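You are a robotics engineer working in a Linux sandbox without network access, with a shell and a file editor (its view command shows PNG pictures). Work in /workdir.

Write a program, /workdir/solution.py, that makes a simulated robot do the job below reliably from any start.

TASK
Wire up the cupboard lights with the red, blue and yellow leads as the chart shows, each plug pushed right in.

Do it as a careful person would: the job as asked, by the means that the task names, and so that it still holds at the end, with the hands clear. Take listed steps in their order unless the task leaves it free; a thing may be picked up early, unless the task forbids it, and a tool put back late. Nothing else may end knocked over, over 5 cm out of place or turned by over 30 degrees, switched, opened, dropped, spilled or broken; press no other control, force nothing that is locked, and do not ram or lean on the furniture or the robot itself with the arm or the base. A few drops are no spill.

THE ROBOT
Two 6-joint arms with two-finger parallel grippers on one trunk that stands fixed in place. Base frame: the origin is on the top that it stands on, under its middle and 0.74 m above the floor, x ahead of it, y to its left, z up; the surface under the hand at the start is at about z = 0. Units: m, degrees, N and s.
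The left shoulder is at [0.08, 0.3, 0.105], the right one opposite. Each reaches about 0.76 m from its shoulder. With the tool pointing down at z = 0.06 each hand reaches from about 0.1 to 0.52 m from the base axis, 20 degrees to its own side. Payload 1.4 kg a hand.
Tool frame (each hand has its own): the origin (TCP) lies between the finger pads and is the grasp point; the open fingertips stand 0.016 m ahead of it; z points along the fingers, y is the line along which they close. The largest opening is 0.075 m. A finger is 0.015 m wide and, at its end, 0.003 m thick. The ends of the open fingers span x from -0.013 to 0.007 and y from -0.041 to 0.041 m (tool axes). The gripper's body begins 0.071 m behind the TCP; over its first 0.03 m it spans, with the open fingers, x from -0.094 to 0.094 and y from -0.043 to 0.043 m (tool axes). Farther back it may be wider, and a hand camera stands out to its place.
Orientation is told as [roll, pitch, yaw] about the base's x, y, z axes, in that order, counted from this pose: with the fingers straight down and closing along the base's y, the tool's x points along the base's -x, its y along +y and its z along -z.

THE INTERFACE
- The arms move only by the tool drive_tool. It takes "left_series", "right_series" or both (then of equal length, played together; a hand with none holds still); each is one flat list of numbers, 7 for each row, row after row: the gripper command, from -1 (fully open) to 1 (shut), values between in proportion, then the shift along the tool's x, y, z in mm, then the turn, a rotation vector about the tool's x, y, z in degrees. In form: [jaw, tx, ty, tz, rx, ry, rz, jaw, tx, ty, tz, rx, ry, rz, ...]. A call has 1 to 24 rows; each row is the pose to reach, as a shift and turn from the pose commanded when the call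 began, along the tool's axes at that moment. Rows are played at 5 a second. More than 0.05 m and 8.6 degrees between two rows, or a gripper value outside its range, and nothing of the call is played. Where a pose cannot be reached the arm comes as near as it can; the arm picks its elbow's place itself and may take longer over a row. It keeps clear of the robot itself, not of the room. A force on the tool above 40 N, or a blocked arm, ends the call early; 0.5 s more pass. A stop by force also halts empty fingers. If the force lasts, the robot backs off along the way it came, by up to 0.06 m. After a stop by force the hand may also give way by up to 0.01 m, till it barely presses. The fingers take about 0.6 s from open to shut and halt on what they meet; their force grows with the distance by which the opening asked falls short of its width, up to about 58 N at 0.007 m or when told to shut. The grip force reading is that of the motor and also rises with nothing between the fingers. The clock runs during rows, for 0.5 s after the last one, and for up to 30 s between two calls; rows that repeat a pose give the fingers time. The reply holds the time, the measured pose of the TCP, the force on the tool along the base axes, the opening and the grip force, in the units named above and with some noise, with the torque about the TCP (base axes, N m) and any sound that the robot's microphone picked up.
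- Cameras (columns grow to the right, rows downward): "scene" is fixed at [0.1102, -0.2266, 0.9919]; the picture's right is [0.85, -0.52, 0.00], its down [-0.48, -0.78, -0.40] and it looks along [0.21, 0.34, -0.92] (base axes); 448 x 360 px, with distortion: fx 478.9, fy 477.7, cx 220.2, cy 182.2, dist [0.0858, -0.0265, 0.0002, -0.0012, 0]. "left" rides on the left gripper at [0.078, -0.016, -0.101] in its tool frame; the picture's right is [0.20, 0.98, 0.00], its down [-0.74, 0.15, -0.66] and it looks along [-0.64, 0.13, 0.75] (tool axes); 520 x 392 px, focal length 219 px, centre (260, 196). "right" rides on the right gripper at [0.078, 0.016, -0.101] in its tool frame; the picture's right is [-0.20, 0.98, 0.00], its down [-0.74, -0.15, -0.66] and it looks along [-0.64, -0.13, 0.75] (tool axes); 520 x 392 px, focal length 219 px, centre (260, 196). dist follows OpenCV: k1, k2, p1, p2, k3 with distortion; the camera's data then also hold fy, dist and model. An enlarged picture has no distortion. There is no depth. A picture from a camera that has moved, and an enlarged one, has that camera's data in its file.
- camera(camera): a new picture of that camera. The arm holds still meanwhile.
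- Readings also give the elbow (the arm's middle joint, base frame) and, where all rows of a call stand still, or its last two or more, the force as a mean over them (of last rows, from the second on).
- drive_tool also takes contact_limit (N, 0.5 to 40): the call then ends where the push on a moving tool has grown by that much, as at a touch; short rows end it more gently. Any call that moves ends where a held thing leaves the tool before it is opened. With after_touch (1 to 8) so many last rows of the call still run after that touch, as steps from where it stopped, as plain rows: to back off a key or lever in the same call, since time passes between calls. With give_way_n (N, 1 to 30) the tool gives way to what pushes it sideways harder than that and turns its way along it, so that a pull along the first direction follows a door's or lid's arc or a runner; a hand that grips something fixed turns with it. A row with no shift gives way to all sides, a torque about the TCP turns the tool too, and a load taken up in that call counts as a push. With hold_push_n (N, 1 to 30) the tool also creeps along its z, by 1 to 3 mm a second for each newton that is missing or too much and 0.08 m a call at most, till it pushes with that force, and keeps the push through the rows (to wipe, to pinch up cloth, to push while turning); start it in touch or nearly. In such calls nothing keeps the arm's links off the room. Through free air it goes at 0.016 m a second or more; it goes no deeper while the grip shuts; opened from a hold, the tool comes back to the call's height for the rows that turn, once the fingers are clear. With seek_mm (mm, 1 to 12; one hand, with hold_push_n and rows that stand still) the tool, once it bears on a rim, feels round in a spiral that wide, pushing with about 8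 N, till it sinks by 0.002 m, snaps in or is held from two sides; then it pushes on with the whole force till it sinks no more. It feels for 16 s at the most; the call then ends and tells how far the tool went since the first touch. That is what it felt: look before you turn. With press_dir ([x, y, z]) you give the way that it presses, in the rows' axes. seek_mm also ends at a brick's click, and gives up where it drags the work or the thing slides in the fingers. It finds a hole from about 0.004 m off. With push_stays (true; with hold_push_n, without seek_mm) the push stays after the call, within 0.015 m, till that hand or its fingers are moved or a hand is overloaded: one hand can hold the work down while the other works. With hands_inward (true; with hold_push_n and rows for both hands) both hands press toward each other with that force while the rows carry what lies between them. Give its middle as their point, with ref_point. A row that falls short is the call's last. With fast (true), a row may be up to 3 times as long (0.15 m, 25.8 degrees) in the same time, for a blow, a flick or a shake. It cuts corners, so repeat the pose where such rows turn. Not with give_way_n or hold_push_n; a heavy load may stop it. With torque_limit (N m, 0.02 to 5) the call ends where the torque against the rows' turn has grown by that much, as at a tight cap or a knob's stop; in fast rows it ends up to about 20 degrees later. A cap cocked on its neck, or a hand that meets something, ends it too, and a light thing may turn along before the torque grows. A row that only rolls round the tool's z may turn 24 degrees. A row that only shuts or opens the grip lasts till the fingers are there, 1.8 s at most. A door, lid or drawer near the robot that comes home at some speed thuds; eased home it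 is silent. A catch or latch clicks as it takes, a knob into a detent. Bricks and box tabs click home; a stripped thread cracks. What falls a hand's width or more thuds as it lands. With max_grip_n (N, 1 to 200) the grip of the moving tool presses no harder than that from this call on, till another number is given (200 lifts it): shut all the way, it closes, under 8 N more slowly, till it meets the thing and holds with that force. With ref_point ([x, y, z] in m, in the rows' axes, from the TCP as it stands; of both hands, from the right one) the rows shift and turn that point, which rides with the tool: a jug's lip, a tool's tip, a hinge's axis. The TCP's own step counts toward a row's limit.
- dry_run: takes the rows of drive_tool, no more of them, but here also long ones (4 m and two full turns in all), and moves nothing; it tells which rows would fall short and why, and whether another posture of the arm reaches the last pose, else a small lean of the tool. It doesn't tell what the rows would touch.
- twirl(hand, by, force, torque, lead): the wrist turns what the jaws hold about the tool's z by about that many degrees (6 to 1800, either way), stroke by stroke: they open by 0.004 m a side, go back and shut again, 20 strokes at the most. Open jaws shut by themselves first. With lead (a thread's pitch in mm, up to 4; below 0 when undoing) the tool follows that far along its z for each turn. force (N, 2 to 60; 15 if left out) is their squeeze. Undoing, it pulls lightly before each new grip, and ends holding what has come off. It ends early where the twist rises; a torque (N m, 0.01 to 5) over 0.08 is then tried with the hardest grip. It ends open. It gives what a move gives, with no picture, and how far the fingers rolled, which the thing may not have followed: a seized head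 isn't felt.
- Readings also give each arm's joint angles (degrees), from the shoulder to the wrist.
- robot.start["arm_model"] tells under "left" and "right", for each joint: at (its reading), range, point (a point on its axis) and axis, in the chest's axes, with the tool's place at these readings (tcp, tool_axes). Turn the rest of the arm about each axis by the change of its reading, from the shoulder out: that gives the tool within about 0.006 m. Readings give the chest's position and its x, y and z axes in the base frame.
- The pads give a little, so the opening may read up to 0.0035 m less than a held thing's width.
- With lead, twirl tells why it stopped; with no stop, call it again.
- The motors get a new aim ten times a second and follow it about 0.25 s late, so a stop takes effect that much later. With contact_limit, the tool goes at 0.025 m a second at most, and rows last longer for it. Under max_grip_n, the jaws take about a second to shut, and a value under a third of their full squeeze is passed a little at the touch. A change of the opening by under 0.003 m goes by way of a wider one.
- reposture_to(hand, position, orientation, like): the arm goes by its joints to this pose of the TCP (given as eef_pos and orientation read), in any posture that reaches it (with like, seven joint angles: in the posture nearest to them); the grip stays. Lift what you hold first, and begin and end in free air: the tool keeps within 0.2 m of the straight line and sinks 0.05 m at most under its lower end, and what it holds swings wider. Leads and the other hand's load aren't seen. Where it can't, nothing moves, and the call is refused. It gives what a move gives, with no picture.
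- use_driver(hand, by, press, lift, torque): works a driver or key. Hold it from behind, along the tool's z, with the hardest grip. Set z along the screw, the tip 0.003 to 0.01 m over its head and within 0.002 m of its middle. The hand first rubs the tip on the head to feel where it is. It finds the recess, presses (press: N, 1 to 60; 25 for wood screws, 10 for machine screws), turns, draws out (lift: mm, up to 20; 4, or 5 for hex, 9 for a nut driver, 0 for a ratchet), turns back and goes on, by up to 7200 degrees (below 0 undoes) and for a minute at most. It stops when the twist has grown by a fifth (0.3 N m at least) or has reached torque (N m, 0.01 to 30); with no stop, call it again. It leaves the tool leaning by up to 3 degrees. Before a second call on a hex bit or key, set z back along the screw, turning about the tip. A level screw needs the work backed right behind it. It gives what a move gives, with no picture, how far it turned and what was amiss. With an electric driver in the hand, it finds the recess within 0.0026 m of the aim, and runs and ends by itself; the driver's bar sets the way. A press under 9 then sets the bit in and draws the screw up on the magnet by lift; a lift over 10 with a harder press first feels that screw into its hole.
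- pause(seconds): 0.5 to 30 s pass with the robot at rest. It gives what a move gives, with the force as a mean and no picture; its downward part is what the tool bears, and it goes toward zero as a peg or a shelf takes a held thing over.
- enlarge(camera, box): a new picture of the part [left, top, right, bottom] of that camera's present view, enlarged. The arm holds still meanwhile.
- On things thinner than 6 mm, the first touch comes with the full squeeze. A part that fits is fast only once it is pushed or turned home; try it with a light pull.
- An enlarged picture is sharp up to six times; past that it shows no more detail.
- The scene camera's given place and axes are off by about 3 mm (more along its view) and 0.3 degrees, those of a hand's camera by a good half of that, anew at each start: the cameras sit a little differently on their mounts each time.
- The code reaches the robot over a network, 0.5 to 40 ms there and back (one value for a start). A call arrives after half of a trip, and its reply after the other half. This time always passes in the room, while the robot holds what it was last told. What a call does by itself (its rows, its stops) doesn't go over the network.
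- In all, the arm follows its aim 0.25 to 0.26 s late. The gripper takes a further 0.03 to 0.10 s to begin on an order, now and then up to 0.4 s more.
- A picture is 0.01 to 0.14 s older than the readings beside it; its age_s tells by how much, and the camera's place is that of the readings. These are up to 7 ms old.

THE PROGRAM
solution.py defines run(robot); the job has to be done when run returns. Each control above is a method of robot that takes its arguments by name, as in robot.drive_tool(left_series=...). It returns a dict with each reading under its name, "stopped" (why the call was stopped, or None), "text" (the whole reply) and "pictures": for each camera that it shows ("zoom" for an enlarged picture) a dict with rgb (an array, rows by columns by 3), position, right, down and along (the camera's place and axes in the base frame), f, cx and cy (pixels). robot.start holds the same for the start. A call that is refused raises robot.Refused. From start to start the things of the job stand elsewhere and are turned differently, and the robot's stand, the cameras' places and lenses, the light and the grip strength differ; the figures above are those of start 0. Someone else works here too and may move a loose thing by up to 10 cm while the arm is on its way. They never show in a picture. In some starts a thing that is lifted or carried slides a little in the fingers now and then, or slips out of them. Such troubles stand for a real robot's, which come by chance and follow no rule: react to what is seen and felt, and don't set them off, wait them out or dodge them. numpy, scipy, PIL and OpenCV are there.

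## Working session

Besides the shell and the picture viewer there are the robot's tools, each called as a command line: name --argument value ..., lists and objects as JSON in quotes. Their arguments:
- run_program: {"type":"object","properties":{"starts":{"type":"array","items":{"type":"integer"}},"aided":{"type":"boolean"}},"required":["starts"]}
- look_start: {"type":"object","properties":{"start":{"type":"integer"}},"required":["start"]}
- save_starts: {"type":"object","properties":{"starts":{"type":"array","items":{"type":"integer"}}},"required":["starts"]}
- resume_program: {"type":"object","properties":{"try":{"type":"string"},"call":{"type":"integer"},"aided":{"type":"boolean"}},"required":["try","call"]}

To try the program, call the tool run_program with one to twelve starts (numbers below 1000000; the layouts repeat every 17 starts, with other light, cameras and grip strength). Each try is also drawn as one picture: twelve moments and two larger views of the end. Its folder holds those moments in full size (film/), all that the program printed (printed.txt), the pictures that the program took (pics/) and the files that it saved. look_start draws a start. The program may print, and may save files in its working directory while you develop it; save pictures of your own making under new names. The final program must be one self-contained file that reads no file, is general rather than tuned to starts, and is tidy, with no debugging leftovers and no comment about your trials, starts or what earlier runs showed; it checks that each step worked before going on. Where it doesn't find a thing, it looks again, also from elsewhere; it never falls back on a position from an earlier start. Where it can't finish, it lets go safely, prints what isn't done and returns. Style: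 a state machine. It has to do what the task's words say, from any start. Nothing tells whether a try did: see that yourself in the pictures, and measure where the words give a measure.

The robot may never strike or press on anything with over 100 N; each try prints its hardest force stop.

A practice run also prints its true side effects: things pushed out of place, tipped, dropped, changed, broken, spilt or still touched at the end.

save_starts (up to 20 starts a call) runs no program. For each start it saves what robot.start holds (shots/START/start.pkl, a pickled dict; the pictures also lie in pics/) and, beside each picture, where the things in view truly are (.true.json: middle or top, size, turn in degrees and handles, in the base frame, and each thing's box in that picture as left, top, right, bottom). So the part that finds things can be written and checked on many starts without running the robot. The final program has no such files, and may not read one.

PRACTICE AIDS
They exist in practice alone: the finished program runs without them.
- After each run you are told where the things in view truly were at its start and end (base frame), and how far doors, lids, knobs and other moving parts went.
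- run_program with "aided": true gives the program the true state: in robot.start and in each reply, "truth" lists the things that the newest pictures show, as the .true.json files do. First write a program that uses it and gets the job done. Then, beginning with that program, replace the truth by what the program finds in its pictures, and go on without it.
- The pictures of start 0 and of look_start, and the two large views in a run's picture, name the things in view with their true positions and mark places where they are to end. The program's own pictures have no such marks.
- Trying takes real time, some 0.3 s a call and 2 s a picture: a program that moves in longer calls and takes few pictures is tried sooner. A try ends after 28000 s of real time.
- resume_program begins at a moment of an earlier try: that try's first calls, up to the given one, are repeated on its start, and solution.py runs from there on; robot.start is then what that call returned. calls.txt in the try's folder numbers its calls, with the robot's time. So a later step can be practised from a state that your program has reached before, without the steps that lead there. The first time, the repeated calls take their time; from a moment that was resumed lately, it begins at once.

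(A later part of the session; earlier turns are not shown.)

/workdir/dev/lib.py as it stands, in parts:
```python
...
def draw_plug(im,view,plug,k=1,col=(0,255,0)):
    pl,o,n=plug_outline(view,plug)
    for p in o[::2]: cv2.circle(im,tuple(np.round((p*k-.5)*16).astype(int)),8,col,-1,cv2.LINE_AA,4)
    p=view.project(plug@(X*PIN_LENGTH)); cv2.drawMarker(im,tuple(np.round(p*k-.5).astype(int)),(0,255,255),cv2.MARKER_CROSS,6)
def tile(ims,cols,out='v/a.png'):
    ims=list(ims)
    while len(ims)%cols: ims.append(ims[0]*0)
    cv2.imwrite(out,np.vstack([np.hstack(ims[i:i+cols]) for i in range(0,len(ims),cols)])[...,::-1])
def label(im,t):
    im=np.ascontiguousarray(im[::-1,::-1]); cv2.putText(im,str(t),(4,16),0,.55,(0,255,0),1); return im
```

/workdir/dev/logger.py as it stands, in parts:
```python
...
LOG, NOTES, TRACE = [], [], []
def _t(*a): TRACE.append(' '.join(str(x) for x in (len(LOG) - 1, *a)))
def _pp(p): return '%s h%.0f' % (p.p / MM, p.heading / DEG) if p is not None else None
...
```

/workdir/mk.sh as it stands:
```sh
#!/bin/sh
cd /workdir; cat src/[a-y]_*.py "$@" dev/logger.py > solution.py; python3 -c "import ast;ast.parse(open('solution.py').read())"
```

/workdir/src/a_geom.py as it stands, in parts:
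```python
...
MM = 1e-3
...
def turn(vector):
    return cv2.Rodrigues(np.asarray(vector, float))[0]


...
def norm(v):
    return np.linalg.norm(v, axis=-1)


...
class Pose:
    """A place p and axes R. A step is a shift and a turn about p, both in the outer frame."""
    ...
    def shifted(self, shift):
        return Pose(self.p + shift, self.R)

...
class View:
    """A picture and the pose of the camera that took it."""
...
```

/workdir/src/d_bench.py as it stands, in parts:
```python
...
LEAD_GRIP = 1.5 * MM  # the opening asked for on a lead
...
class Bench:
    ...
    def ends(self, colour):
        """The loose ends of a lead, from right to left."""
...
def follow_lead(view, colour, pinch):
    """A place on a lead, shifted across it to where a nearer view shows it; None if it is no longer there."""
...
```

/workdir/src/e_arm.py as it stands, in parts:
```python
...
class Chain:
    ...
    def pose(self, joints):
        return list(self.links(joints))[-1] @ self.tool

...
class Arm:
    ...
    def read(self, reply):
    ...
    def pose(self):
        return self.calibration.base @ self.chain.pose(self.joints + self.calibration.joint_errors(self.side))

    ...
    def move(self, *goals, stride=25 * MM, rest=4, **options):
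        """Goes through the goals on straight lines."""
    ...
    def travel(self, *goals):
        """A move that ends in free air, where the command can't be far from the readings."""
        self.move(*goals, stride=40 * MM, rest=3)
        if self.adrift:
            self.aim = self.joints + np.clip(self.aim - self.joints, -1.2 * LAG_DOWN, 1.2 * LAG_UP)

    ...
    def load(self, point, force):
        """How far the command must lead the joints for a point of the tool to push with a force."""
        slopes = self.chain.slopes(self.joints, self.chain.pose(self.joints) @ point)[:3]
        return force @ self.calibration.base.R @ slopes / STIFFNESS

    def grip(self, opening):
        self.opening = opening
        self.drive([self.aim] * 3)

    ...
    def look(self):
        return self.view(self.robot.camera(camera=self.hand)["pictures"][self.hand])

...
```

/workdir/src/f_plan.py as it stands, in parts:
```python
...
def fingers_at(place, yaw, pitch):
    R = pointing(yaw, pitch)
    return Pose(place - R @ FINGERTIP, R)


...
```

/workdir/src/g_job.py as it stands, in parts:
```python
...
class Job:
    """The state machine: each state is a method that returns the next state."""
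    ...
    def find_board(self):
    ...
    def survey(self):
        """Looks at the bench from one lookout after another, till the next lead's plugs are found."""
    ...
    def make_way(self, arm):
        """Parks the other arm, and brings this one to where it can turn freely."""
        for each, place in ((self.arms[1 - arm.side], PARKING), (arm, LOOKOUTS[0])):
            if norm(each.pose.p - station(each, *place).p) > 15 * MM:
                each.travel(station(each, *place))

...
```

View /workdir/v/a.png

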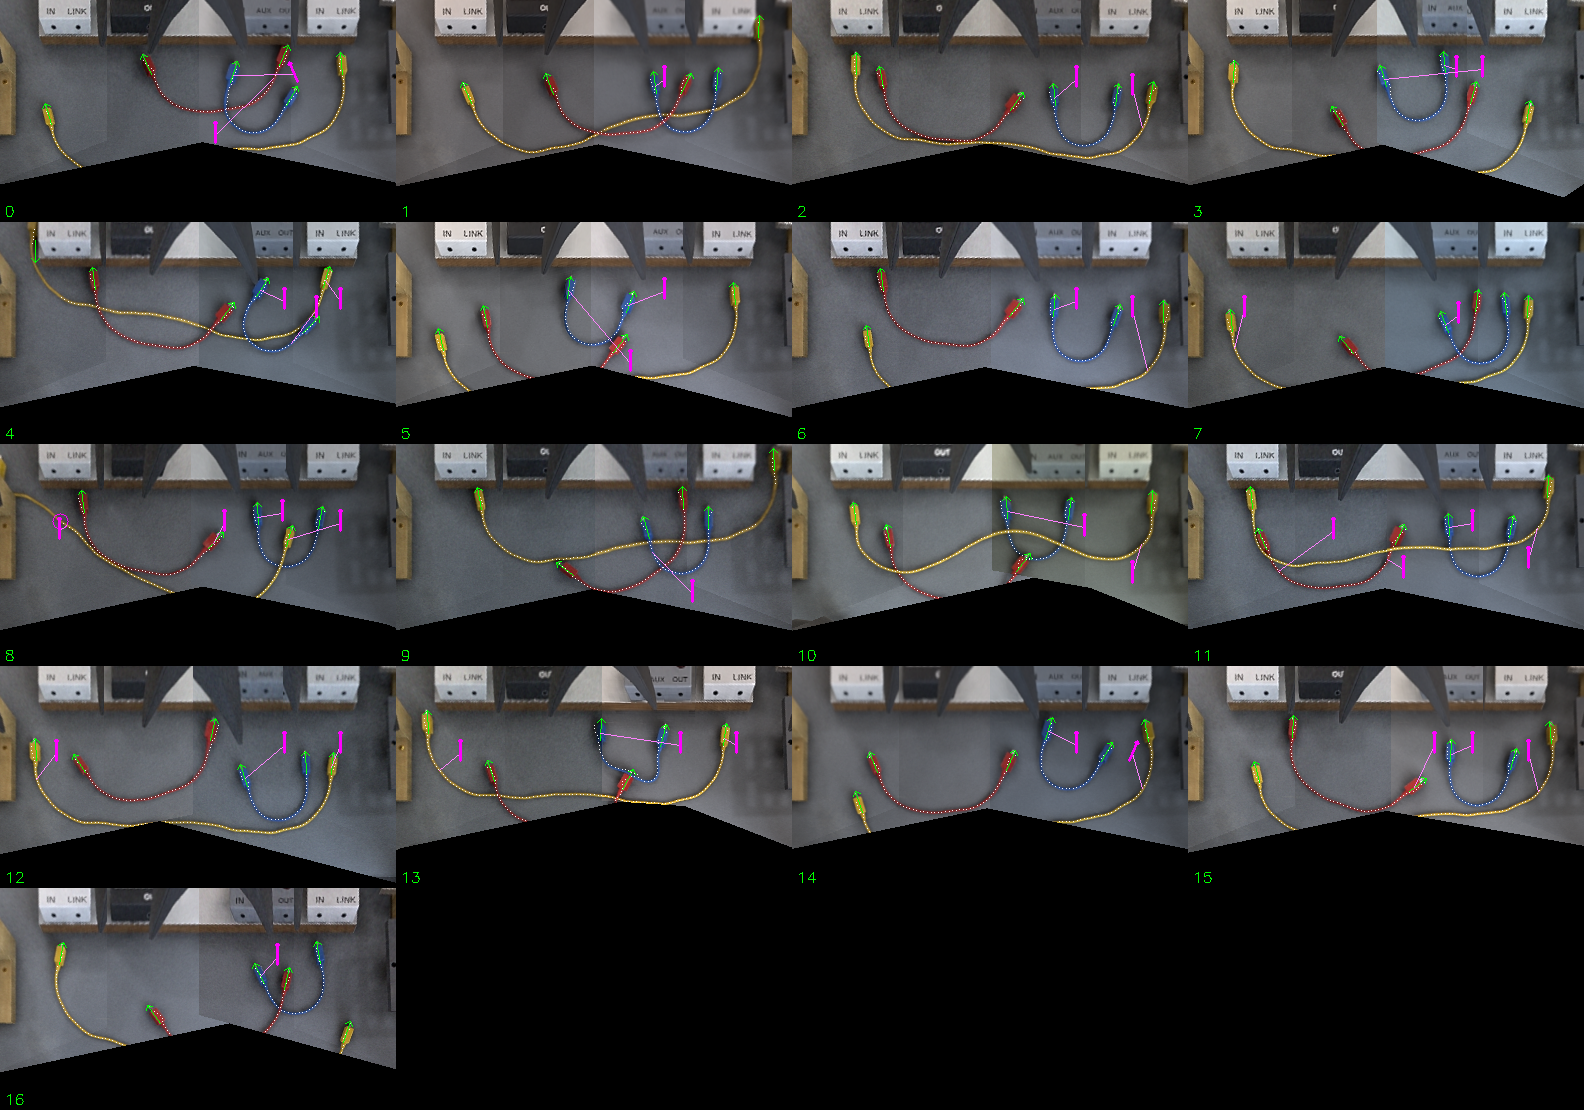

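```bash
cd /workdir; ls runs/012_start14/pics/*.png | wc -l; ls runs/012_start14/pics/*.png | sed 's/.*\///' | tr '\n' ' ' | cut -c1-2500; ls runs/012_start16/pics/*.png | wc -l
```

```text
309
000_left.png 000_right.png 000_scene.png 002_left.png 004_right.png 013_right.png 015_right.png 017_right.png 019_right.png 022_right.png 024_right.png 026_zoom.png 029_right.png 035_left.png 037_right.png 044_left.png 046_left.png 049_left.png 051_left.png 053_left.png 055_left.png 058_zoom.png 060_left.png 063_left.png 064_zoom.png 066_left.png 068_left.png 069_zoom.png 072_left.png 074_left.png 076_left.png 079_left.png 081_left.png 083_left.png 086_left.png 092_left.png 093_zoom.png 097_left.png 100_right.png 106_right.png 108_right.png 110_right.png 113_right.png 115_right.png 117_right.png 119_zoom.png 122_right.png 124_right.png 125_zoom.png 127_right.png 129_right.png 130_zoom.png 133_right.png 135_right.png 137_right.png 139_right.png 142_right.png 144_right.png 146_right.png 152_right.png 153_zoom.png 158_left.png 160_right.png 167_right.png 169_right.png 171_right.png 173_right.png 175_right.png 178_right.png 180_zoom.png 182_right.png 184_right.png 185_zoom.png 188_right.png 190_right.png 191_zoom.png 193_right.png 195_right.png 197_right.png 200_right.png 202_right.png 204_right.png 206_right.png 212_right.png 213_zoom.png 217_left.png 220_right.png 235_right.png 237_right.png 244_left.png 246_right.png 262_right.png 264_right.png 271_left.png 273_right.png 289_right.png 291_right.png 300_left.png 302_right.png 323_right.png 325_right.png 327_right.png 329_right.png 331_right.png 333_right.png 335_zoom.png 339_right.png 344_left.png 346_right.png 352_right.png 354_right.png 356_right.png 358_right.png 360_right.png 362_zoom.png 366_left.png 369_right.png 376_right.png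 378_right.png 380_right.png 382_right.png 384_zoom.png 387_right.png 392_left.png 394_right.png 403_right.png 405_right.png 408_right.png 410_zoom.png 412_right.png 417_left.png 419_right.png 421_left.png 423_right.png 426_left.png 428_right.png 430_left.png 432_right.png 434_left.png 436_right.png 438_left.png 440_right.png 442_left.png 445_right.png 447_left.png 449_right.png 451_left.png 454_left.png 456_right.png 458_left.png 460_right.png 462_left.png 465_right.png 467_left.png 470_left.png 472_right.png 474_left.png 476_right.png 478_left.png 480_right.png 482_left.png 486_left.png 488_right.png 490_left.png 492_right.png 494_left.png 496_right.png 498_left.png 501_left.png 503_right.png 505_left.png 507_right.png 510_left.png 512_right.png 514_left.png 517_left.png 519_right.png 521_left.png 523_right.png 525_left.png 527_right.png 529_left.png 533_left.png 535_right.png 5
207
```

```bash
cd /workdir; cat >> dev/lib.py <<'E'
class Run:
    def __init__(s,run):
        s.d='/workdir/runs/'+run; s.log=pickle.load(open(s.d+'/log.pkl','rb')); s.notes=pickle.load(open(s.d+'/notes.pkl','rb'))
        s.N={n['call']:n for n in s.notes if 'pose' in n}
        files=sorted((f for f in glob.glob(s.d+'/pics/*.png') if not f.split('/')[-1].startswith('000')),key=lambda f:int(f.split('/')[-1].split('_')[0]))
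        s.file=dict(zip([i for i,(n,k,o) in enumerate(s.log) if n in('camera','enlarge')],files))
    def picture(s,c):
        return dict(list(s.log[c][2]['pictures'].values())[0],rgb=np.ascontiguousarray(cv2.imread(s.file[c])[...,::-1]))
    def view(s,c): return View(s.picture(c),Pose(*s.N[c]['pose']))
    def truth(s,c,what='plug'):
        base=Pose(*s.N[c]['base']); return [(t['name'],np.round(base@np.array(t['centre'])/MM),t.get('tilt')) for t in s.log[c][2].get('truth',[]) if what in t['name']]
E
cat > dev/pv.py <<'E'
# pv.py run scale cols calls... : pictures of a run, upright, with the fitted plug drawn
exec(open('/workdir/dev/lib.py').read())
R=Run(sys.argv[1]); k,cols=float(sys.argv[2]),int(sys.argv[3]); ims=[]
for c in map(int,sys.argv[4:]):
    c=max(x for x in R.N if x<=c); v=R.view(c); im=cv2.resize(v.rgb.astype(np.uint8),(int(520*k),int(392*k)),interpolation=cv2.INTER_CUBIC); kk=im.shape[1]/v.size[0]
    if 'plug' in R.N[c]: draw_plug(im,v,Pose(*R.N[c]['plug']),kk)
    ims.append(label(im,c))
tile(ims,cols)
E
python3 dev/pv.py 012_start14 1 3 139 193 211 270 296 312 326 334 381; sed -n '10,16p' runs/012_start14/calls.txt
```

```text
10 11.0 s drive_tool
11 11.1 s camera
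12 12.7 s drive_tool
13 12.7 s camera
14 14.3 s drive_tool
15 14.3 s camera
16 15.9 s drive_tool
```

View /workdir/v/a.png

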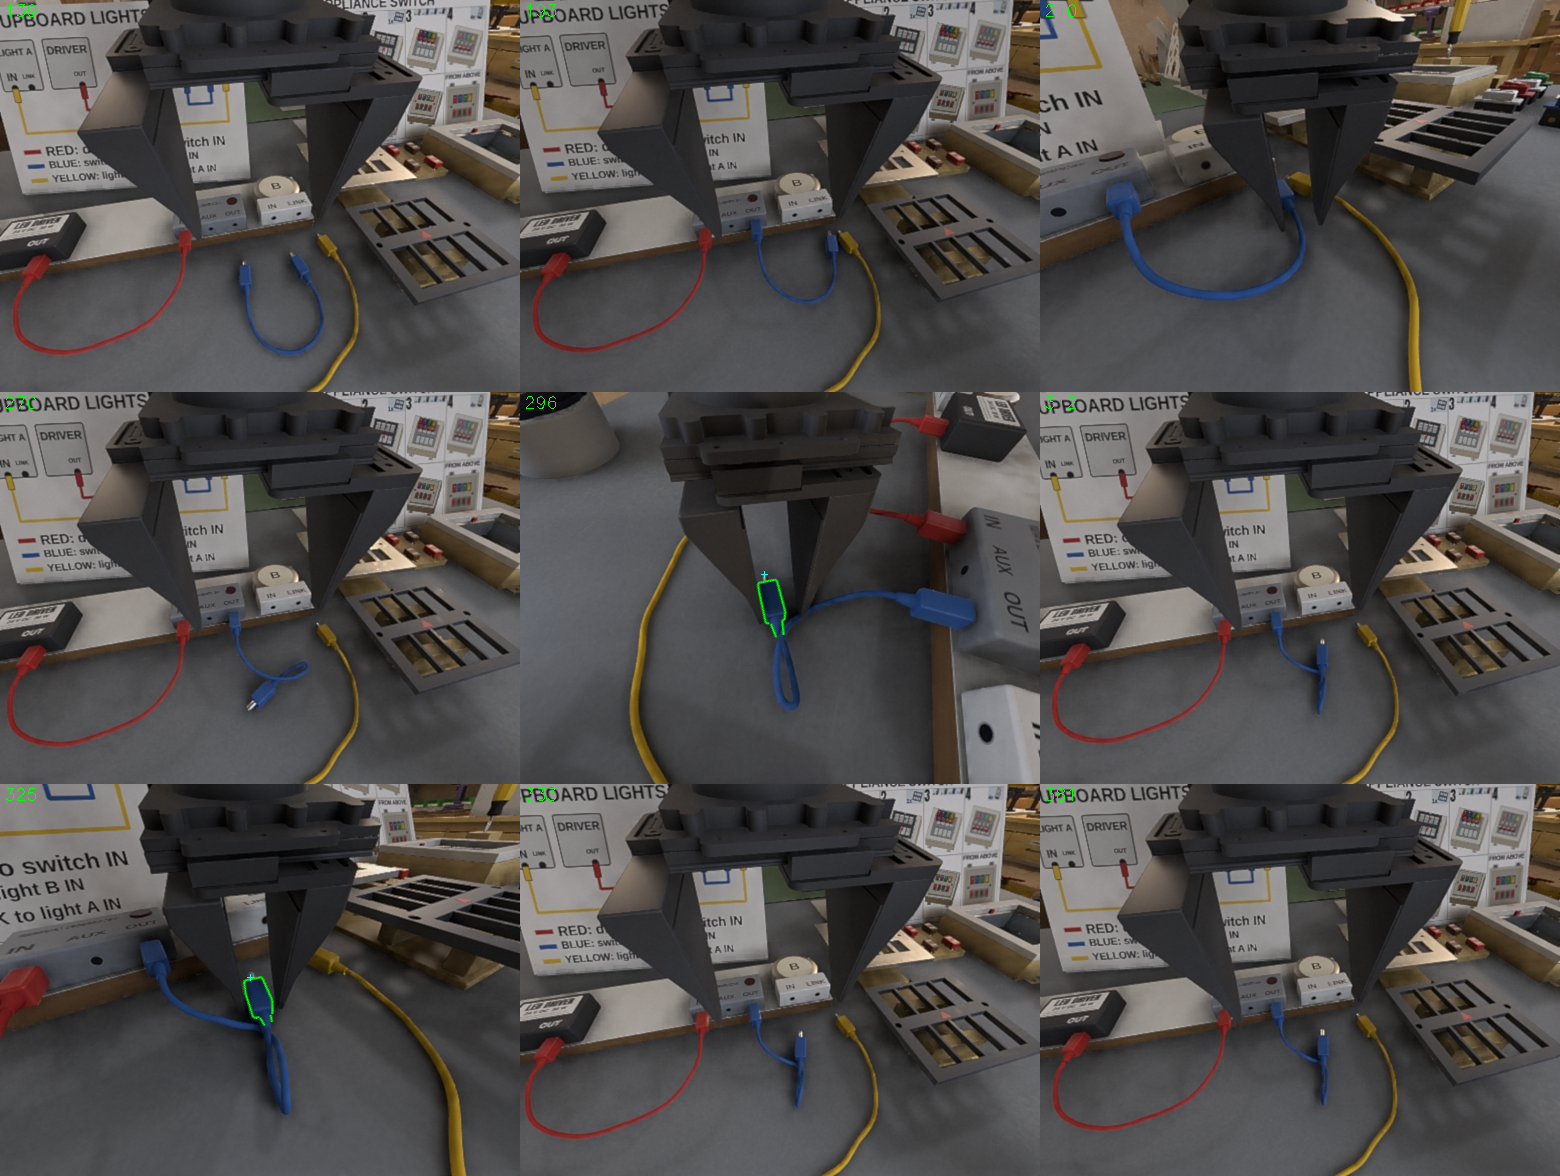

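```bash
cd /workdir; cat > dev/x6.py <<'E'
def run(robot):
    j=Job(robot); j.find_board()
    for s in (42,60,90,130):
        j.survey(); B=j.planner.bench; end=B.ends('red')[-1]; arm=j.arms[0]; j.make_way(arm)
        k=int(s/3); t=end.strand[k-3]-end.strand[k+3]; pinch=Pose(end.strand[k]*(1,1,0),turn(Z*np.arctan2(t[1],t[0])))
        _t('EXP s',s,_pp(pinch),'from face %.0f'%(norm(pinch.p-end.plug.p)/MM)); arm.opening=21*MM
        for h in (90,40,10):
            arm.move(fingers_at(pinch.p+Z*h*MM,pinch.heading,0))
            if h<50: pinch=follow_lead(arm.look(),'red',pinch)
        arm.move(fingers_at(pinch.p-Z*1.5*MM,pinch.heading,0),stride=2.5*MM)
        try:
            arm.grip(LEAD_GRIP)
            for h in (15,35,60,100,50,3):
                arm.move(fingers_at(pinch.p+Z*h*MM,pinch.heading,0),stride=14*MM); v=arm.look()
                _t('EXP h',h,'gap %.1f'%(arm.gap/MM),[(np.round((j.calibration.base@np.array(t['centre'])-pinch.p)@pinch.R/MM),t['tilt']) for t in LOG[-1][2]['truth'] if t['name']=='red plug'])
        except Hindered: _t('EXP hindered')
        arm.grip(16*MM); arm.travel(arm.pose.shifted(Z*.08))
E
./mk.sh dev/x6.py
```

```text
(no output)
```

run_program --starts '[6]' --aided true

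```text
start 6: the program ran to its end; ended at 113 s after 92 calls; force stops 0; side effects: none; picture: runs/013_start6/film.png
truly, at the start (base frame, m): red link lead middle [0.262, 0.148, 0.003]; red plug middle [0.343, 0.244, 0.007], turned -151.0 degrees; red plug middle [0.298, 0.024, 0.007], turned 135.0 degrees; blue plug middle [0.3, -0.043, 0.007], turned -152.0 degrees; yellow link lead middle [0.177, 0.013, 0.002]; yellow plug middle [0.249, 0.267, 0.007], turned -142.0 degrees; steel face plate middle [0.472, -0.297, 0.04], turned -92.0 degrees; orange cross screwdriver middle [0.341, 0.395, 0.093], turned 0.0 degrees; grid frame middle [0.297, -0.297, 0.04], turned -88.0 degrees; brown fuse carrier middle [0.457, -0.421, 0.016], turned -90.0 degrees; hinge screw middle [0.28, 0.395, 0.018], turned 0.0 degrees; red fuse carrier middle [0.457, -0.465, 0.016], turned -90.0 degrees; hinge screw middle [0.24, 0.395, 0.018], turned 0.0 degrees; brown fuse carrier middle [0.513, -0.465, 0.016], turned -90.0 degrees; wiring chart middle [0.615, 0.19, 0.133], turned -96.0 degrees; white fuse module middle [0.302, -0.528, 0.018], turned -85.0 degrees
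truly, at the end (base frame, m): red link lead middle [0.248, 0.167, 0.003]; red plug middle [0.337, 0.256, 0.007], turned -170.0 degrees; red plug middle [0.284, 0.057, 0.007], turned 114.0 degrees; blue link lead middle [0.237, -0.083, 0.003]; blue plug middle [0.3, -0.043, 0.007], turned -152.0 degrees; blue plug middle [0.284, -0.144, 0.007], turned 129.0 degrees; yellow link lead middle [0.177, 0.013, 0.002]; yellow plug middle [0.249, 0.267, 0.007], turned -142.0 degrees; yellow plug middle [0.291, -0.224, 0.007], turned 156.0 degrees; grid frame middle [0.297, -0.297, 0.04], turned -88.0 degrees; hinge screw middle [0.24, 0.395, 0.018], turned 0.0 degrees; hinge screw middle [0.28, 0.395, 0.018], turned 0.0 degrees; orange cross screwdriver middle [0.341, 0.395, 0.093], turned 0.0 degrees; steel face plate middle [0.472, -0.297, 0.04], turned -92.0 degrees; brown fuse carrier middle [0.457, -0.421, 0.016], turned -90.0 degrees; red fuse carrier middle [0.457, -0.465, 0.016], turned -90.0 degrees
```

```bash
cd /workdir && ls && ls runs && grep EXP runs/013_start6/trace.txt; wc -l src/*.py; cat dev/x6.py
```

```text
dev
mk.sh
pics
runs
shots
solution.py
src
start0
v
002_start1
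003_start0
004_start3
005_start1
005_start14
005_start8
006_start14
007_start14
008_start14
009_start17
009_start18
009_start19
009_start20
009_start21
009_start22
009_start23
009_start24
009_start25
010_start26
010_start27
010_start28
010_start29
010_start30
010_start31
010_start32
010_start33
011_start14
012_start14
012_start16
013_start6
5 EXP s 42 [-52.4 176.9   0. ] h9 from face 35
14 EXP h 15 gap 4.6 [(array([30., -3., 23.]), 91), (array([ -57., -213.,    7.]), 90)]
16 EXP h 35 gap 4.6 [(array([27., -1., 42.]), 91), (array([ -57., -212.,    7.]), 90)]
18 EXP h 60 gap 4.6 [(array([28., -2., 67.]), 91), (array([ -56., -212.,    7.]), 90)]
20 EXP h 100 gap 4.6 [(array([ 29.,  -2., 108.]), 91), (array([ -56., -211.,    9.]), 90)]
22 EXP h 50 gap 4.6 [(array([30., -2., 58.]), 91), (array([ -52., -208.,    7.]), 90)]
24 EXP h 3 gap 4.6 [(array([29., -2., 12.]), 90), (array([ -52., -209.,    7.]), 90)]
31 EXP s 60 [-70.1 177.2   0. ] h23 from face 55
40 EXP h 15 gap 1.7 [(array([47., -5., 20.]), 83), (array([ -84., -197.,    7.]), 90)]
42 EXP h 35 gap 1.7 [(array([45., -4., 39.]), 82), (array([ -84., -197.,    7.]), 90)]
44 EXP h 60 gap 1.7 [(array([44., -3., 64.]), 82), (array([ -83., -195.,    7.]), 90)]
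46 EXP h 100 gap 1.7 [(array([ 44.,  -3., 104.]), 82), (array([ -79., -183.,    7.]), 86)]
48 EXP h 50 gap 1.7 [(array([45., -4., 53.]), 81), (array([ -82., -181.,    7.]), 90)]
50 EXP h 3 gap 1.7 [(array([43., -6.,  8.]), 86), (array([ -82., -182.,    7.]), 90)]
57 EXP s 90 [-99.5 167.8   0. ] h38 from face 83
64 EXP hindered
71 EXP s 130 [-124.5  140.     0. ] h60 from face 117
80 EXP h 15 gap 2.9 [(array([ 90., -58.,   9.]), 82), (array([-113., -124.,    7.]), 90)]
82 EXP h 35 gap 2.9 [(array([ 88., -56.,  12.]), 68), (array([-111., -123.,    7.]), 88)]
84 EXP h 60 gap 2.9 [(array([ 80., -50.,  16.]), 51), (array([-109., -117.,    9.]), 77)]
86 EXP h 100 gap 2.9 [(array([ 52., -20.,  22.]), 11), (array([-100.,  -95.,   12.]), 62)]
88 EXP h 50 gap 2.9 [(array([ 84., -52.,  15.]), 57), (array([-105.,  -99.,    7.]), 88)]
90 EXP h 3 gap 2.9 [(array([ 90., -55.,   8.]), 90), (array([-110., -105.,    7.]), 90)]
  128 src/a_geom.py
  219 src/b_board.py
  175 src/c_plug.py
  132 src/d_bench.py
  242 src/e_arm.py
  176 src/f_plan.py
  357 src/g_job.py
 1429 total
def run(robot):
    j=Job(robot); j.find_board()
    for s in (42,60,90,130):
        j.survey(); B=j.planner.bench; end=B.ends('red')[-1]; arm=j.arms[0]; j.make_way(arm)
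        k=int(s/3); t=end.strand[k-3]-end.strand[k+3]; pinch=Pose(end.strand[k]*(1,1,0),turn(Z*np.arctan2(t[1],t[0])))
        _t('EXP s',s,_pp(pinch),'from face %.0f'%(norm(pinch.p-end.plug.p)/MM)); arm.opening=21*MM
        for h in (90,40,10):
            arm.move(fingers_at(pinch.p+Z*h*MM,pinch.heading,0))
            if h<50: pinch=follow_lead(arm.look(),'red',pinch)
        arm.move(fingers_at(pinch.p-Z*1.5*MM,pinch.heading,0),stride=2.5*MM)
        try:
            arm.grip(LEAD_GRIP)
            for h in (15,35,60,100,50,3):
                arm.move(fingers_at(pinch.p+Z*h*MM,pinch.heading,0),stride=14*MM); v=arm.look()
                _t('EXP h',h,'gap %.1f'%(arm.gap/MM),[(np.round((j.calibration.base@np.array(t['centre'])-pinch.p)@pinch.R/MM),t['tilt']) for t in LOG[-1][2]['truth'] if t['name']=='red plug'])
        except Hindered: _t('EXP hindered')
        arm.grip(16*MM); arm.travel(arm.pose.shifted(Z*.08))
```

```bash
cd /workdir && cat src/a_geom.py src/b_board.py
```

```text
"""Wires up the cupboard lights: a state machine that finds the leads and plugs them in by the chart."""

from collections import Counter, namedtuple
from dataclasses import dataclass
from enum import Enum, auto
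from itertools import product

import cv2
import numpy as np
from scipy.sparse import csgraph
from scipy.spatial import cKDTree
from scipy.spatial.transform import Rotation

MM = 1e-3
DEG = np.pi / 180
X, Y, Z = np.eye(3)
HANDS = ("left", "right")


# ---------------------------------------------------------------- geometry

def turn(vector):
    return cv2.Rodrigues(np.asarray(vector, float))[0]


def turn_vector(matrix):
    return Rotation.from_matrix(matrix).as_rotvec()


def skew(v):
    return np.array([[0, -v[2], v[1]], [v[2], 0, -v[0]], [-v[1], v[0], 0]])


def norm(v):
    return np.linalg.norm(v, axis=-1)


def wrap(angle):
    return (angle + np.pi) % (2 * np.pi) - np.pi


def resample(line, spacing):
    """Evenly spaced points along a line."""
    way = np.r_[0, np.cumsum(norm(np.diff(line, axis=0)))]
    return np.array([np.interp(np.arange(0, way[-1] + 1e-9, spacing), way, c) for c in line.T]).T


def pointing(yaw=0.0, pitch=0.0, roll=0.0):
    """Tool axes, counted from fingers straight down; a negative pitch points them ahead."""
    return turn(Z * yaw) @ turn(Y * pitch) @ turn(X * roll) @ np.diag([-1.0, 1.0, -1.0])


class Pose:
    """A place p and axes R. A step is a shift and a turn about p, both in the outer frame."""

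    def __init__(self, p, R=np.eye(3)):
        self.p, self.R = np.array(p, float), np.array(R, float)

    def __matmul__(self, other):
        if isinstance(other, Pose):
            return Pose(self.p + self.R @ other.p, self.R @ other.R)
        return self.p + np.asarray(other, float) @ self.R.T

    def inverse(self):
        return Pose(-self.p @ self.R, self.R.T)

    def shifted(self, shift):
        return Pose(self.p + shift, self.R)

    def stepped(self, step):
        return Pose(self.p + step[:3], turn(step[3:]) @ self.R)

    def step_to(self, other):
        return np.r_[other.p - self.p, turn_vector(other.R @ self.R.T)]

    @property
    def heading(self):
        return np.arctan2(self.R[1, 0], self.R[0, 0])


class View:
    """A picture and the pose of the camera that took it."""

    def __init__(self, picture, pose):
        self.rgb = picture["rgb"].astype(np.float32)
        self.gray = self.rgb.mean(axis=2)
        self.f = picture["f"]
        self.centre = np.array([picture["cx"], picture["cy"]])
        self.size = np.array(self.gray.shape[::-1])
        self.pose = pose
        self.marks = 0
        self.tints = {}

    def depth(self, points):
        return (points - self.pose.p) @ self.pose.R[:, 2]

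    def project(self, points):
        d = (points - self.pose.p) @ self.pose.R
        return self.centre + self.f * d[..., :2] / np.maximum(d[..., 2:], MM)

    def hit(self, pixels, height):
        """Where the rays of these pixels meet a level plane; far away where they don't."""
        flat = (np.asarray(pixels, float) - self.centre) / self.f
        rays = np.concatenate([flat, np.ones_like(flat[..., :1])], axis=-1) @ self.pose.R.T
        return self.pose.p + rays * (height - self.pose.p[2]) / np.minimum(rays[..., 2:], -1e-3)

    def sample(self, image, pixels):
        at = (pixels - 0.5).astype(np.float32)
        return cv2.remap(image, at[..., 0], at[..., 1], cv2.INTER_LINEAR, borderMode=cv2.BORDER_REPLICATE)

    def shows(self, pixels, margin=0):
        return np.all((pixels > margin) & (pixels < self.size - margin), axis=-1)

    def slope(self, point):
        """How a point's pixel changes as the point shifts."""
        d = (point - self.pose.p) @ self.pose.R
        return self.f / d[2] * np.array([[1, 0, -d[0] / d[2]], [0, 1, -d[1] / d[2]]]) @ self.pose.R.T

    def camera_slope(self, point):
        """How a point's pixel changes as the camera steps."""
        slope = self.slope(point)
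        return np.hstack([-slope, slope @ skew(point - self.pose.p)])


def camera_pose(picture):
    axes = np.array([picture["right"], picture["down"], picture["along"]], float).T
    return Pose(picture["position"], Rotation.from_matrix(axes).as_matrix())


# ---------------------------------------------------------------- the board
# All planning is done in the board's frame: x = 0 is the plane of the socket faces, +x leads
# into the sockets, y runs along the board to the left and z = 0 is the bench. Sizes are in mm.

SOCKET_HEIGHT = 31.0
SOCKETS = {
    "light A IN": 234.0, "light A LINK": 198.0, "driver OUT": 87.0, "switch IN": -81.0,
    "switch AUX": -113.0, "switch OUT": -145.0, "light B IN": -199.0, "light B LINK": -235.0,
}
CHART = (
    ("red", "driver OUT", "switch IN"),
    ("blue", "switch OUT", "light B IN"),
    ("yellow", "light B LINK", "light A IN"),
)
BOARD_BOXES = np.array([  # lowest and highest corner of the plank and of what stands on it
    [[-3, -260, 0], [103, 260, 20]],
    [[0, 180, 20], [90, 252, 45]],
    [[0, 64, 20], [60, 144, 49]],
    [[0, -161, 20], [48, -65, 45]],
    [[0, -253, 20], [90, -181, 45]],
]) * MM
DOTS = 10  # per mm, in the drawings of the marks


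def socket_place(name):
    return np.array([0.0, SOCKETS[name], SOCKET_HEIGHT]) * MM


def arc(x, y, rx, ry, start, end):
    angles = np.linspace(start, end, 17) * DEG
    return list(zip(x + rx * np.cos(angles), y + ry * np.sin(angles)))


def stem(x):
    return [(x, -0.2), (x, 1.2)]


LETTERS = {  # width and strokes, in letter heights
    "A": (1.050, [[(.1, -.1), (.49, 1)], [(.56, 1), (.95, -.1)], [(.3, .335), (.75, .335)]]),
    "B": (1.050, [stem(.2), [(.2, .93), *arc(.58, .725, .24, .205, 90, -90), (.2, .52)],
                  [*arc(.62, .295, .26, .225, 90, -90), (.2, .07)]]),
    "C": (1.050, [arc(.56, .5, .4, .43, 35, 325)]),
    "H": (1.050, [stem(.2), stem(.85), [(.2, .51), (.85, .51)]]),
    "I": (0.404, [stem(.2)]),
    "K": (1.050, [stem(.2), [(.28, .42), (.98, 1.12)], [(.48, .55), (1, -.1)]]),
    "L": (0.888, [[(.2, 1.2), (.2, .07), (.76, .07)]]),
    "N": (1.050, [stem(.19), stem(.86), [(.25, 1), (.8, 0)]]),
    "O": (1.131, [arc(.565, .5, .4, .43, 0, 360)]),
    "S": (0.969, [arc(.48, .73, .29, .2, 20, 270) + arc(.49, .29, .32, .22, 90, -165)]),
    "T": (0.888, [[(.444, -.2), (.444, .93)], [(.1, .93), (.79, .93)]]),
    "U": (1.050, [[(.19, 1.2), *arc(.525, .38, .335, .31, 180, 360), (.86, 1.2)]]),
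    "W": (1.372, [[(.08, 1.1), (.35, 0), (.686, .95), (1.02, 0), (1.29, 1.1)]]),
    "X": (0.969, [[(.06, -.1), (.87, 1.1)], [(.1, 1.1), (.91, -.1)]]),
}


def draw_word(word, height):
    size = height * DOTS
    length = sum(LETTERS[c][0] for c in word) * size
    image = np.zeros((int(size + 4 * DOTS), int(length + 2 * DOTS)), np.uint8)
    middle = (np.array(image.shape[::-1]) - 1) / 2
    pen = middle + [-length / 2, size / 2]
    for letter in word:
        width, strokes = LETTERS[letter]
        lines = [np.round((np.array(s) * [size, -size] + pen) * 16).astype(np.int32) for s in strokes]
        cv2.polylines(image, lines, False, 255, round(0.18 * size), cv2.LINE_AA, 4)
        pen = pen + [width * size, 0]
    band = np.clip(size / 2 + 0.5 - abs(np.arange(len(image)) - middle[1]), 0, 1)
    return image * band[:, None] / 255


def grid(half):
    steps = (np.arange(2 * half * DOTS) + 0.5) / DOTS - half
    return np.meshgrid(steps, -steps)


def draw_disc(radius, half):
    return np.clip((radius - np.hypot(*grid(half))) * DOTS + 0.5, 0, 1)


class Mark:
    """A flat pattern on the board, on a top face or (up = Z) on a socket face."""

    def __init__(self, place, image, up=X):
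        self.place = np.array(place, float) * MM
        self.image = image.astype(np.float32)
        self.right, self.up = -Y, up

    def find(self, view, reach, least, most=1):
        """Pixels within reach of the expected one that look like the mark, with their scores."""
        sight = view.pose.p - self.place
        expected = view.project(self.place)
        if (sight @ np.cross(self.right, self.up) < 0.22 * norm(sight)
                or view.depth(self.place) < 30 * MM or not view.shows(expected, -reach)):
            return []
        scale = norm(view.project(self.place + MM * np.array([self.right, self.up])) - expected)
        extent = np.array(self.image.shape[::-1]) / DOTS
        if min(extent * scale) < 4.5:
            return []
        size = np.clip(np.round(extent * scale * (1.5 if reach < 12 else 1)), 7, 90).astype(int)
        pitch = extent / size
        blur = 0.9 * DOTS / scale
        pattern = cv2.GaussianBlur(self.image, (0, 0), blur[0], sigmaY=blur[1], borderType=cv2.BORDER_REPLICATE)
        pattern = cv2.resize(pattern, tuple(size), interpolation=cv2.INTER_AREA)
        border = (np.minimum(reach / scale, 1.3 * reach / scale[0]) / pitch).astype(int) + 2
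        across, down = ((np.arange(n + 2 * b) + 0.5 - n / 2 - b) * d for n, b, d in zip(size, border, pitch))
        pixels = view.project(self.place + MM * (across[None, :, None] * self.right - down[:, None, None] * self.up))
        score = cv2.matchTemplate(view.sample(view.gray, pixels), pattern, cv2.TM_CCOEFF_NORMED)
        seen, (w, h) = view.shows(pixels), size - 1
        whole = seen[:-h, :-w] & seen[h:, :-w] & seen[:-h, w:] & seen[h:, w:]
        whole = cv2.erode(whole.astype(np.uint8), np.ones((3, 3)), borderValue=0) > 0
        peaks = whole & (score > least) & (score == cv2.dilate(score, np.ones((5, 5))))
        found = []
        for i, j in sorted(zip(*np.nonzero(peaks)), key=lambda at: -score[at])[:most]:
            offset = (np.array([j, i]) + summit(score[i - 1:i + 2, j - 1:j + 2]) - border) * pitch * MM
            found.append((view.project(self.place + offset[0] * self.right - offset[1] * self.up), score[i, j]))
        return found


def summit(n):
    """Where a 3 by 3 block of values peaks, from its middle."""
    n = n.astype(float)
    mixed = (n[2, 2] + n[0, 0] - n[0, 2] - n[2, 0]) / 4
    curve = np.array([[n[1, 2] + n[1, 0] - 2 * n[1, 1], mixed], [mixed, n[2, 1] + n[0, 1] - 2 * n[1, 1]]])
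    slope = np.array([n[1, 2] - n[1, 0], n[2, 1] - n[0, 1]]) / 2
    return np.clip(-np.linalg.solve(curve - 1e-6 * np.eye(2), slope), -1, 1)


def board_marks():
    marks = [Mark((9.7, 87.2, 48.6), draw_word("OUT", 6.95)), Mark((33.65, -145.8, 44.6), -draw_disc(7.8, 10))]
    words = [("IN", 8.7, (9.7, -80.7, 44.6)), ("AUX", 6.85, (9.7, -112.7, 44.6)),
             ("OUT", 6.95, (9.7, -144.7, 44.6)), ("SWITCH", 5.4, (33.7, -114.1, 44.6))]
    for lamp, y in (("A", 216.0), ("B", -217.0)):
        words += [("IN", 8.7, (9.7, y + 18.3, 44.6)), ("LI", 7.95, (9.7, y - 9.45, 44.6)),
                  ("NK", 7.95, (9.7, y - 23.1, 44.6)), (lamp, 15.2, (56.6, y + 0.2, 40.9))]
    marks += [Mark(place, -draw_word(word, height)) for word, height, place in words]
    hole, rim = draw_disc(3.2, 6), draw_disc(3.9, 6) - draw_disc(3.2, 6)
    looks = {"light": -hole - 0.3 * rim, "switch": -hole + 0.3 * rim, "driver": rim - 0.2 * hole}
    marks += [Mark((0, y, SOCKET_HEIGHT), looks[name.split()[0]], Z) for name, y in SOCKETS.items()]
    across, up = grid(3)
    marks += [Mark((x, y, 48.4), (across * side > 0) & (up * end > 0))  # corners of the driver's label
              for side, y in ((1, 139.05), (-1, 70.75)) for end, x in ((1, 23.25), (-1, 53.6))]
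    return marks


MARKS = board_marks()


def consistent_matches(view, doubt):
    """The best set of matches that a single camera pose explains, and its score."""
    found = []
    for index, mark in enumerate(MARKS):
        if view.depth(mark.place) > 30 * MM:
            slope = view.camera_slope(mark.place)
            reach = min(3 * np.sqrt(np.linalg.eigvalsh(slope @ doubt @ slope.T)[1]) + 3, 130)
            found += [(index, slope, pixel, pixel - view.project(mark.place), score)
                      for pixel, score in mark.find(view, reach, 0.6, 3)]
    if not found:
        return [], 0
    ids, slopes, pixels, errors, scores = map(np.array, zip(*found))
    noise = np.eye(2) * (0.8 + view.f / 500) ** 2
    best, best_total = [], 0
    for k in np.argsort(-scores)[:25]:
        step, rest, chosen, total, free = np.zeros(6), doubt, [], 0, np.ones(len(ids), bool)
        while True:
            scatter = slopes @ rest @ slopes.transpose(0, 2, 1) + noise
            misses = errors - slopes @ step
            odd = np.einsum("ni,ni->n", misses, np.linalg.solve(scatter, misses[..., None])[..., 0])
            worth = 40 * (scores - 0.5) - odd / 2 - np.log(np.linalg.det(scatter) / np.linalg.det(noise)) / 2
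            worth[~free | (odd > 12)] = -99
            if chosen:
                k = worth.argmax()
                if worth[k] < 0:
                    break
            gain = rest @ slopes[k].T @ np.linalg.inv(scatter[k])
            step, rest = step + gain @ misses[k], rest - gain @ slopes[k] @ rest
            chosen.append(k)
            total += worth[k]
            free &= ids != ids[k]
        if total > best_total:
            best, best_total = chosen, total
    return [(MARKS[ids[k]], pixels[k]) for k in best], best_total


def fit_camera(view, matches, expected, doubt):
    """Moves the view's camera to explain the matches; returns their information and gradient."""
    prior = np.linalg.inv(doubt)
    for tolerance in (400, 400, 9, 9, 9, 9):
        information, gradient = np.zeros((6, 6)), np.zeros(6)
        for mark, pixel in matches:
            slope, miss = view.camera_slope(mark.place), pixel - view.project(mark.place)
            variance = 0.15 ** 2 + (view.f * 0.04 * MM / norm(mark.place - view.pose.p)) ** 2
            weight = 1 / (variance + miss @ miss / tolerance)
            information += weight * slope.T @ slope
            gradient += weight * slope.T @ miss
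        step = np.linalg.solve(information + prior, gradient - prior @ expected.step_to(view.pose))
        view.pose = view.pose.stepped(step)
    return information, gradient - information @ step


def sight_board(view, doubt, fewest=4):
    """Corrects the view's pose by the board's marks. Returns what fit_camera does, or None."""
    expected = view.pose
    matches, _ = consistent_matches(view, doubt)
    zoom = max(1, view.f / 400)
    for reach in (4, 2):
        if len(matches) < fewest:
            break
        fit_camera(view, matches, expected, doubt)
        matches = [(mark, pixel) for mark in MARKS for pixel, _ in mark.find(view, reach * zoom, 0.78)]
    if len(matches) >= fewest:
        result = fit_camera(view, matches, expected, doubt)
        view.marks = sum(norm(pixel - view.project(mark.place)) < 0.8 * zoom for mark, pixel in matches)
        if view.marks >= fewest:
            return result
    view.pose = expected
    return None
```

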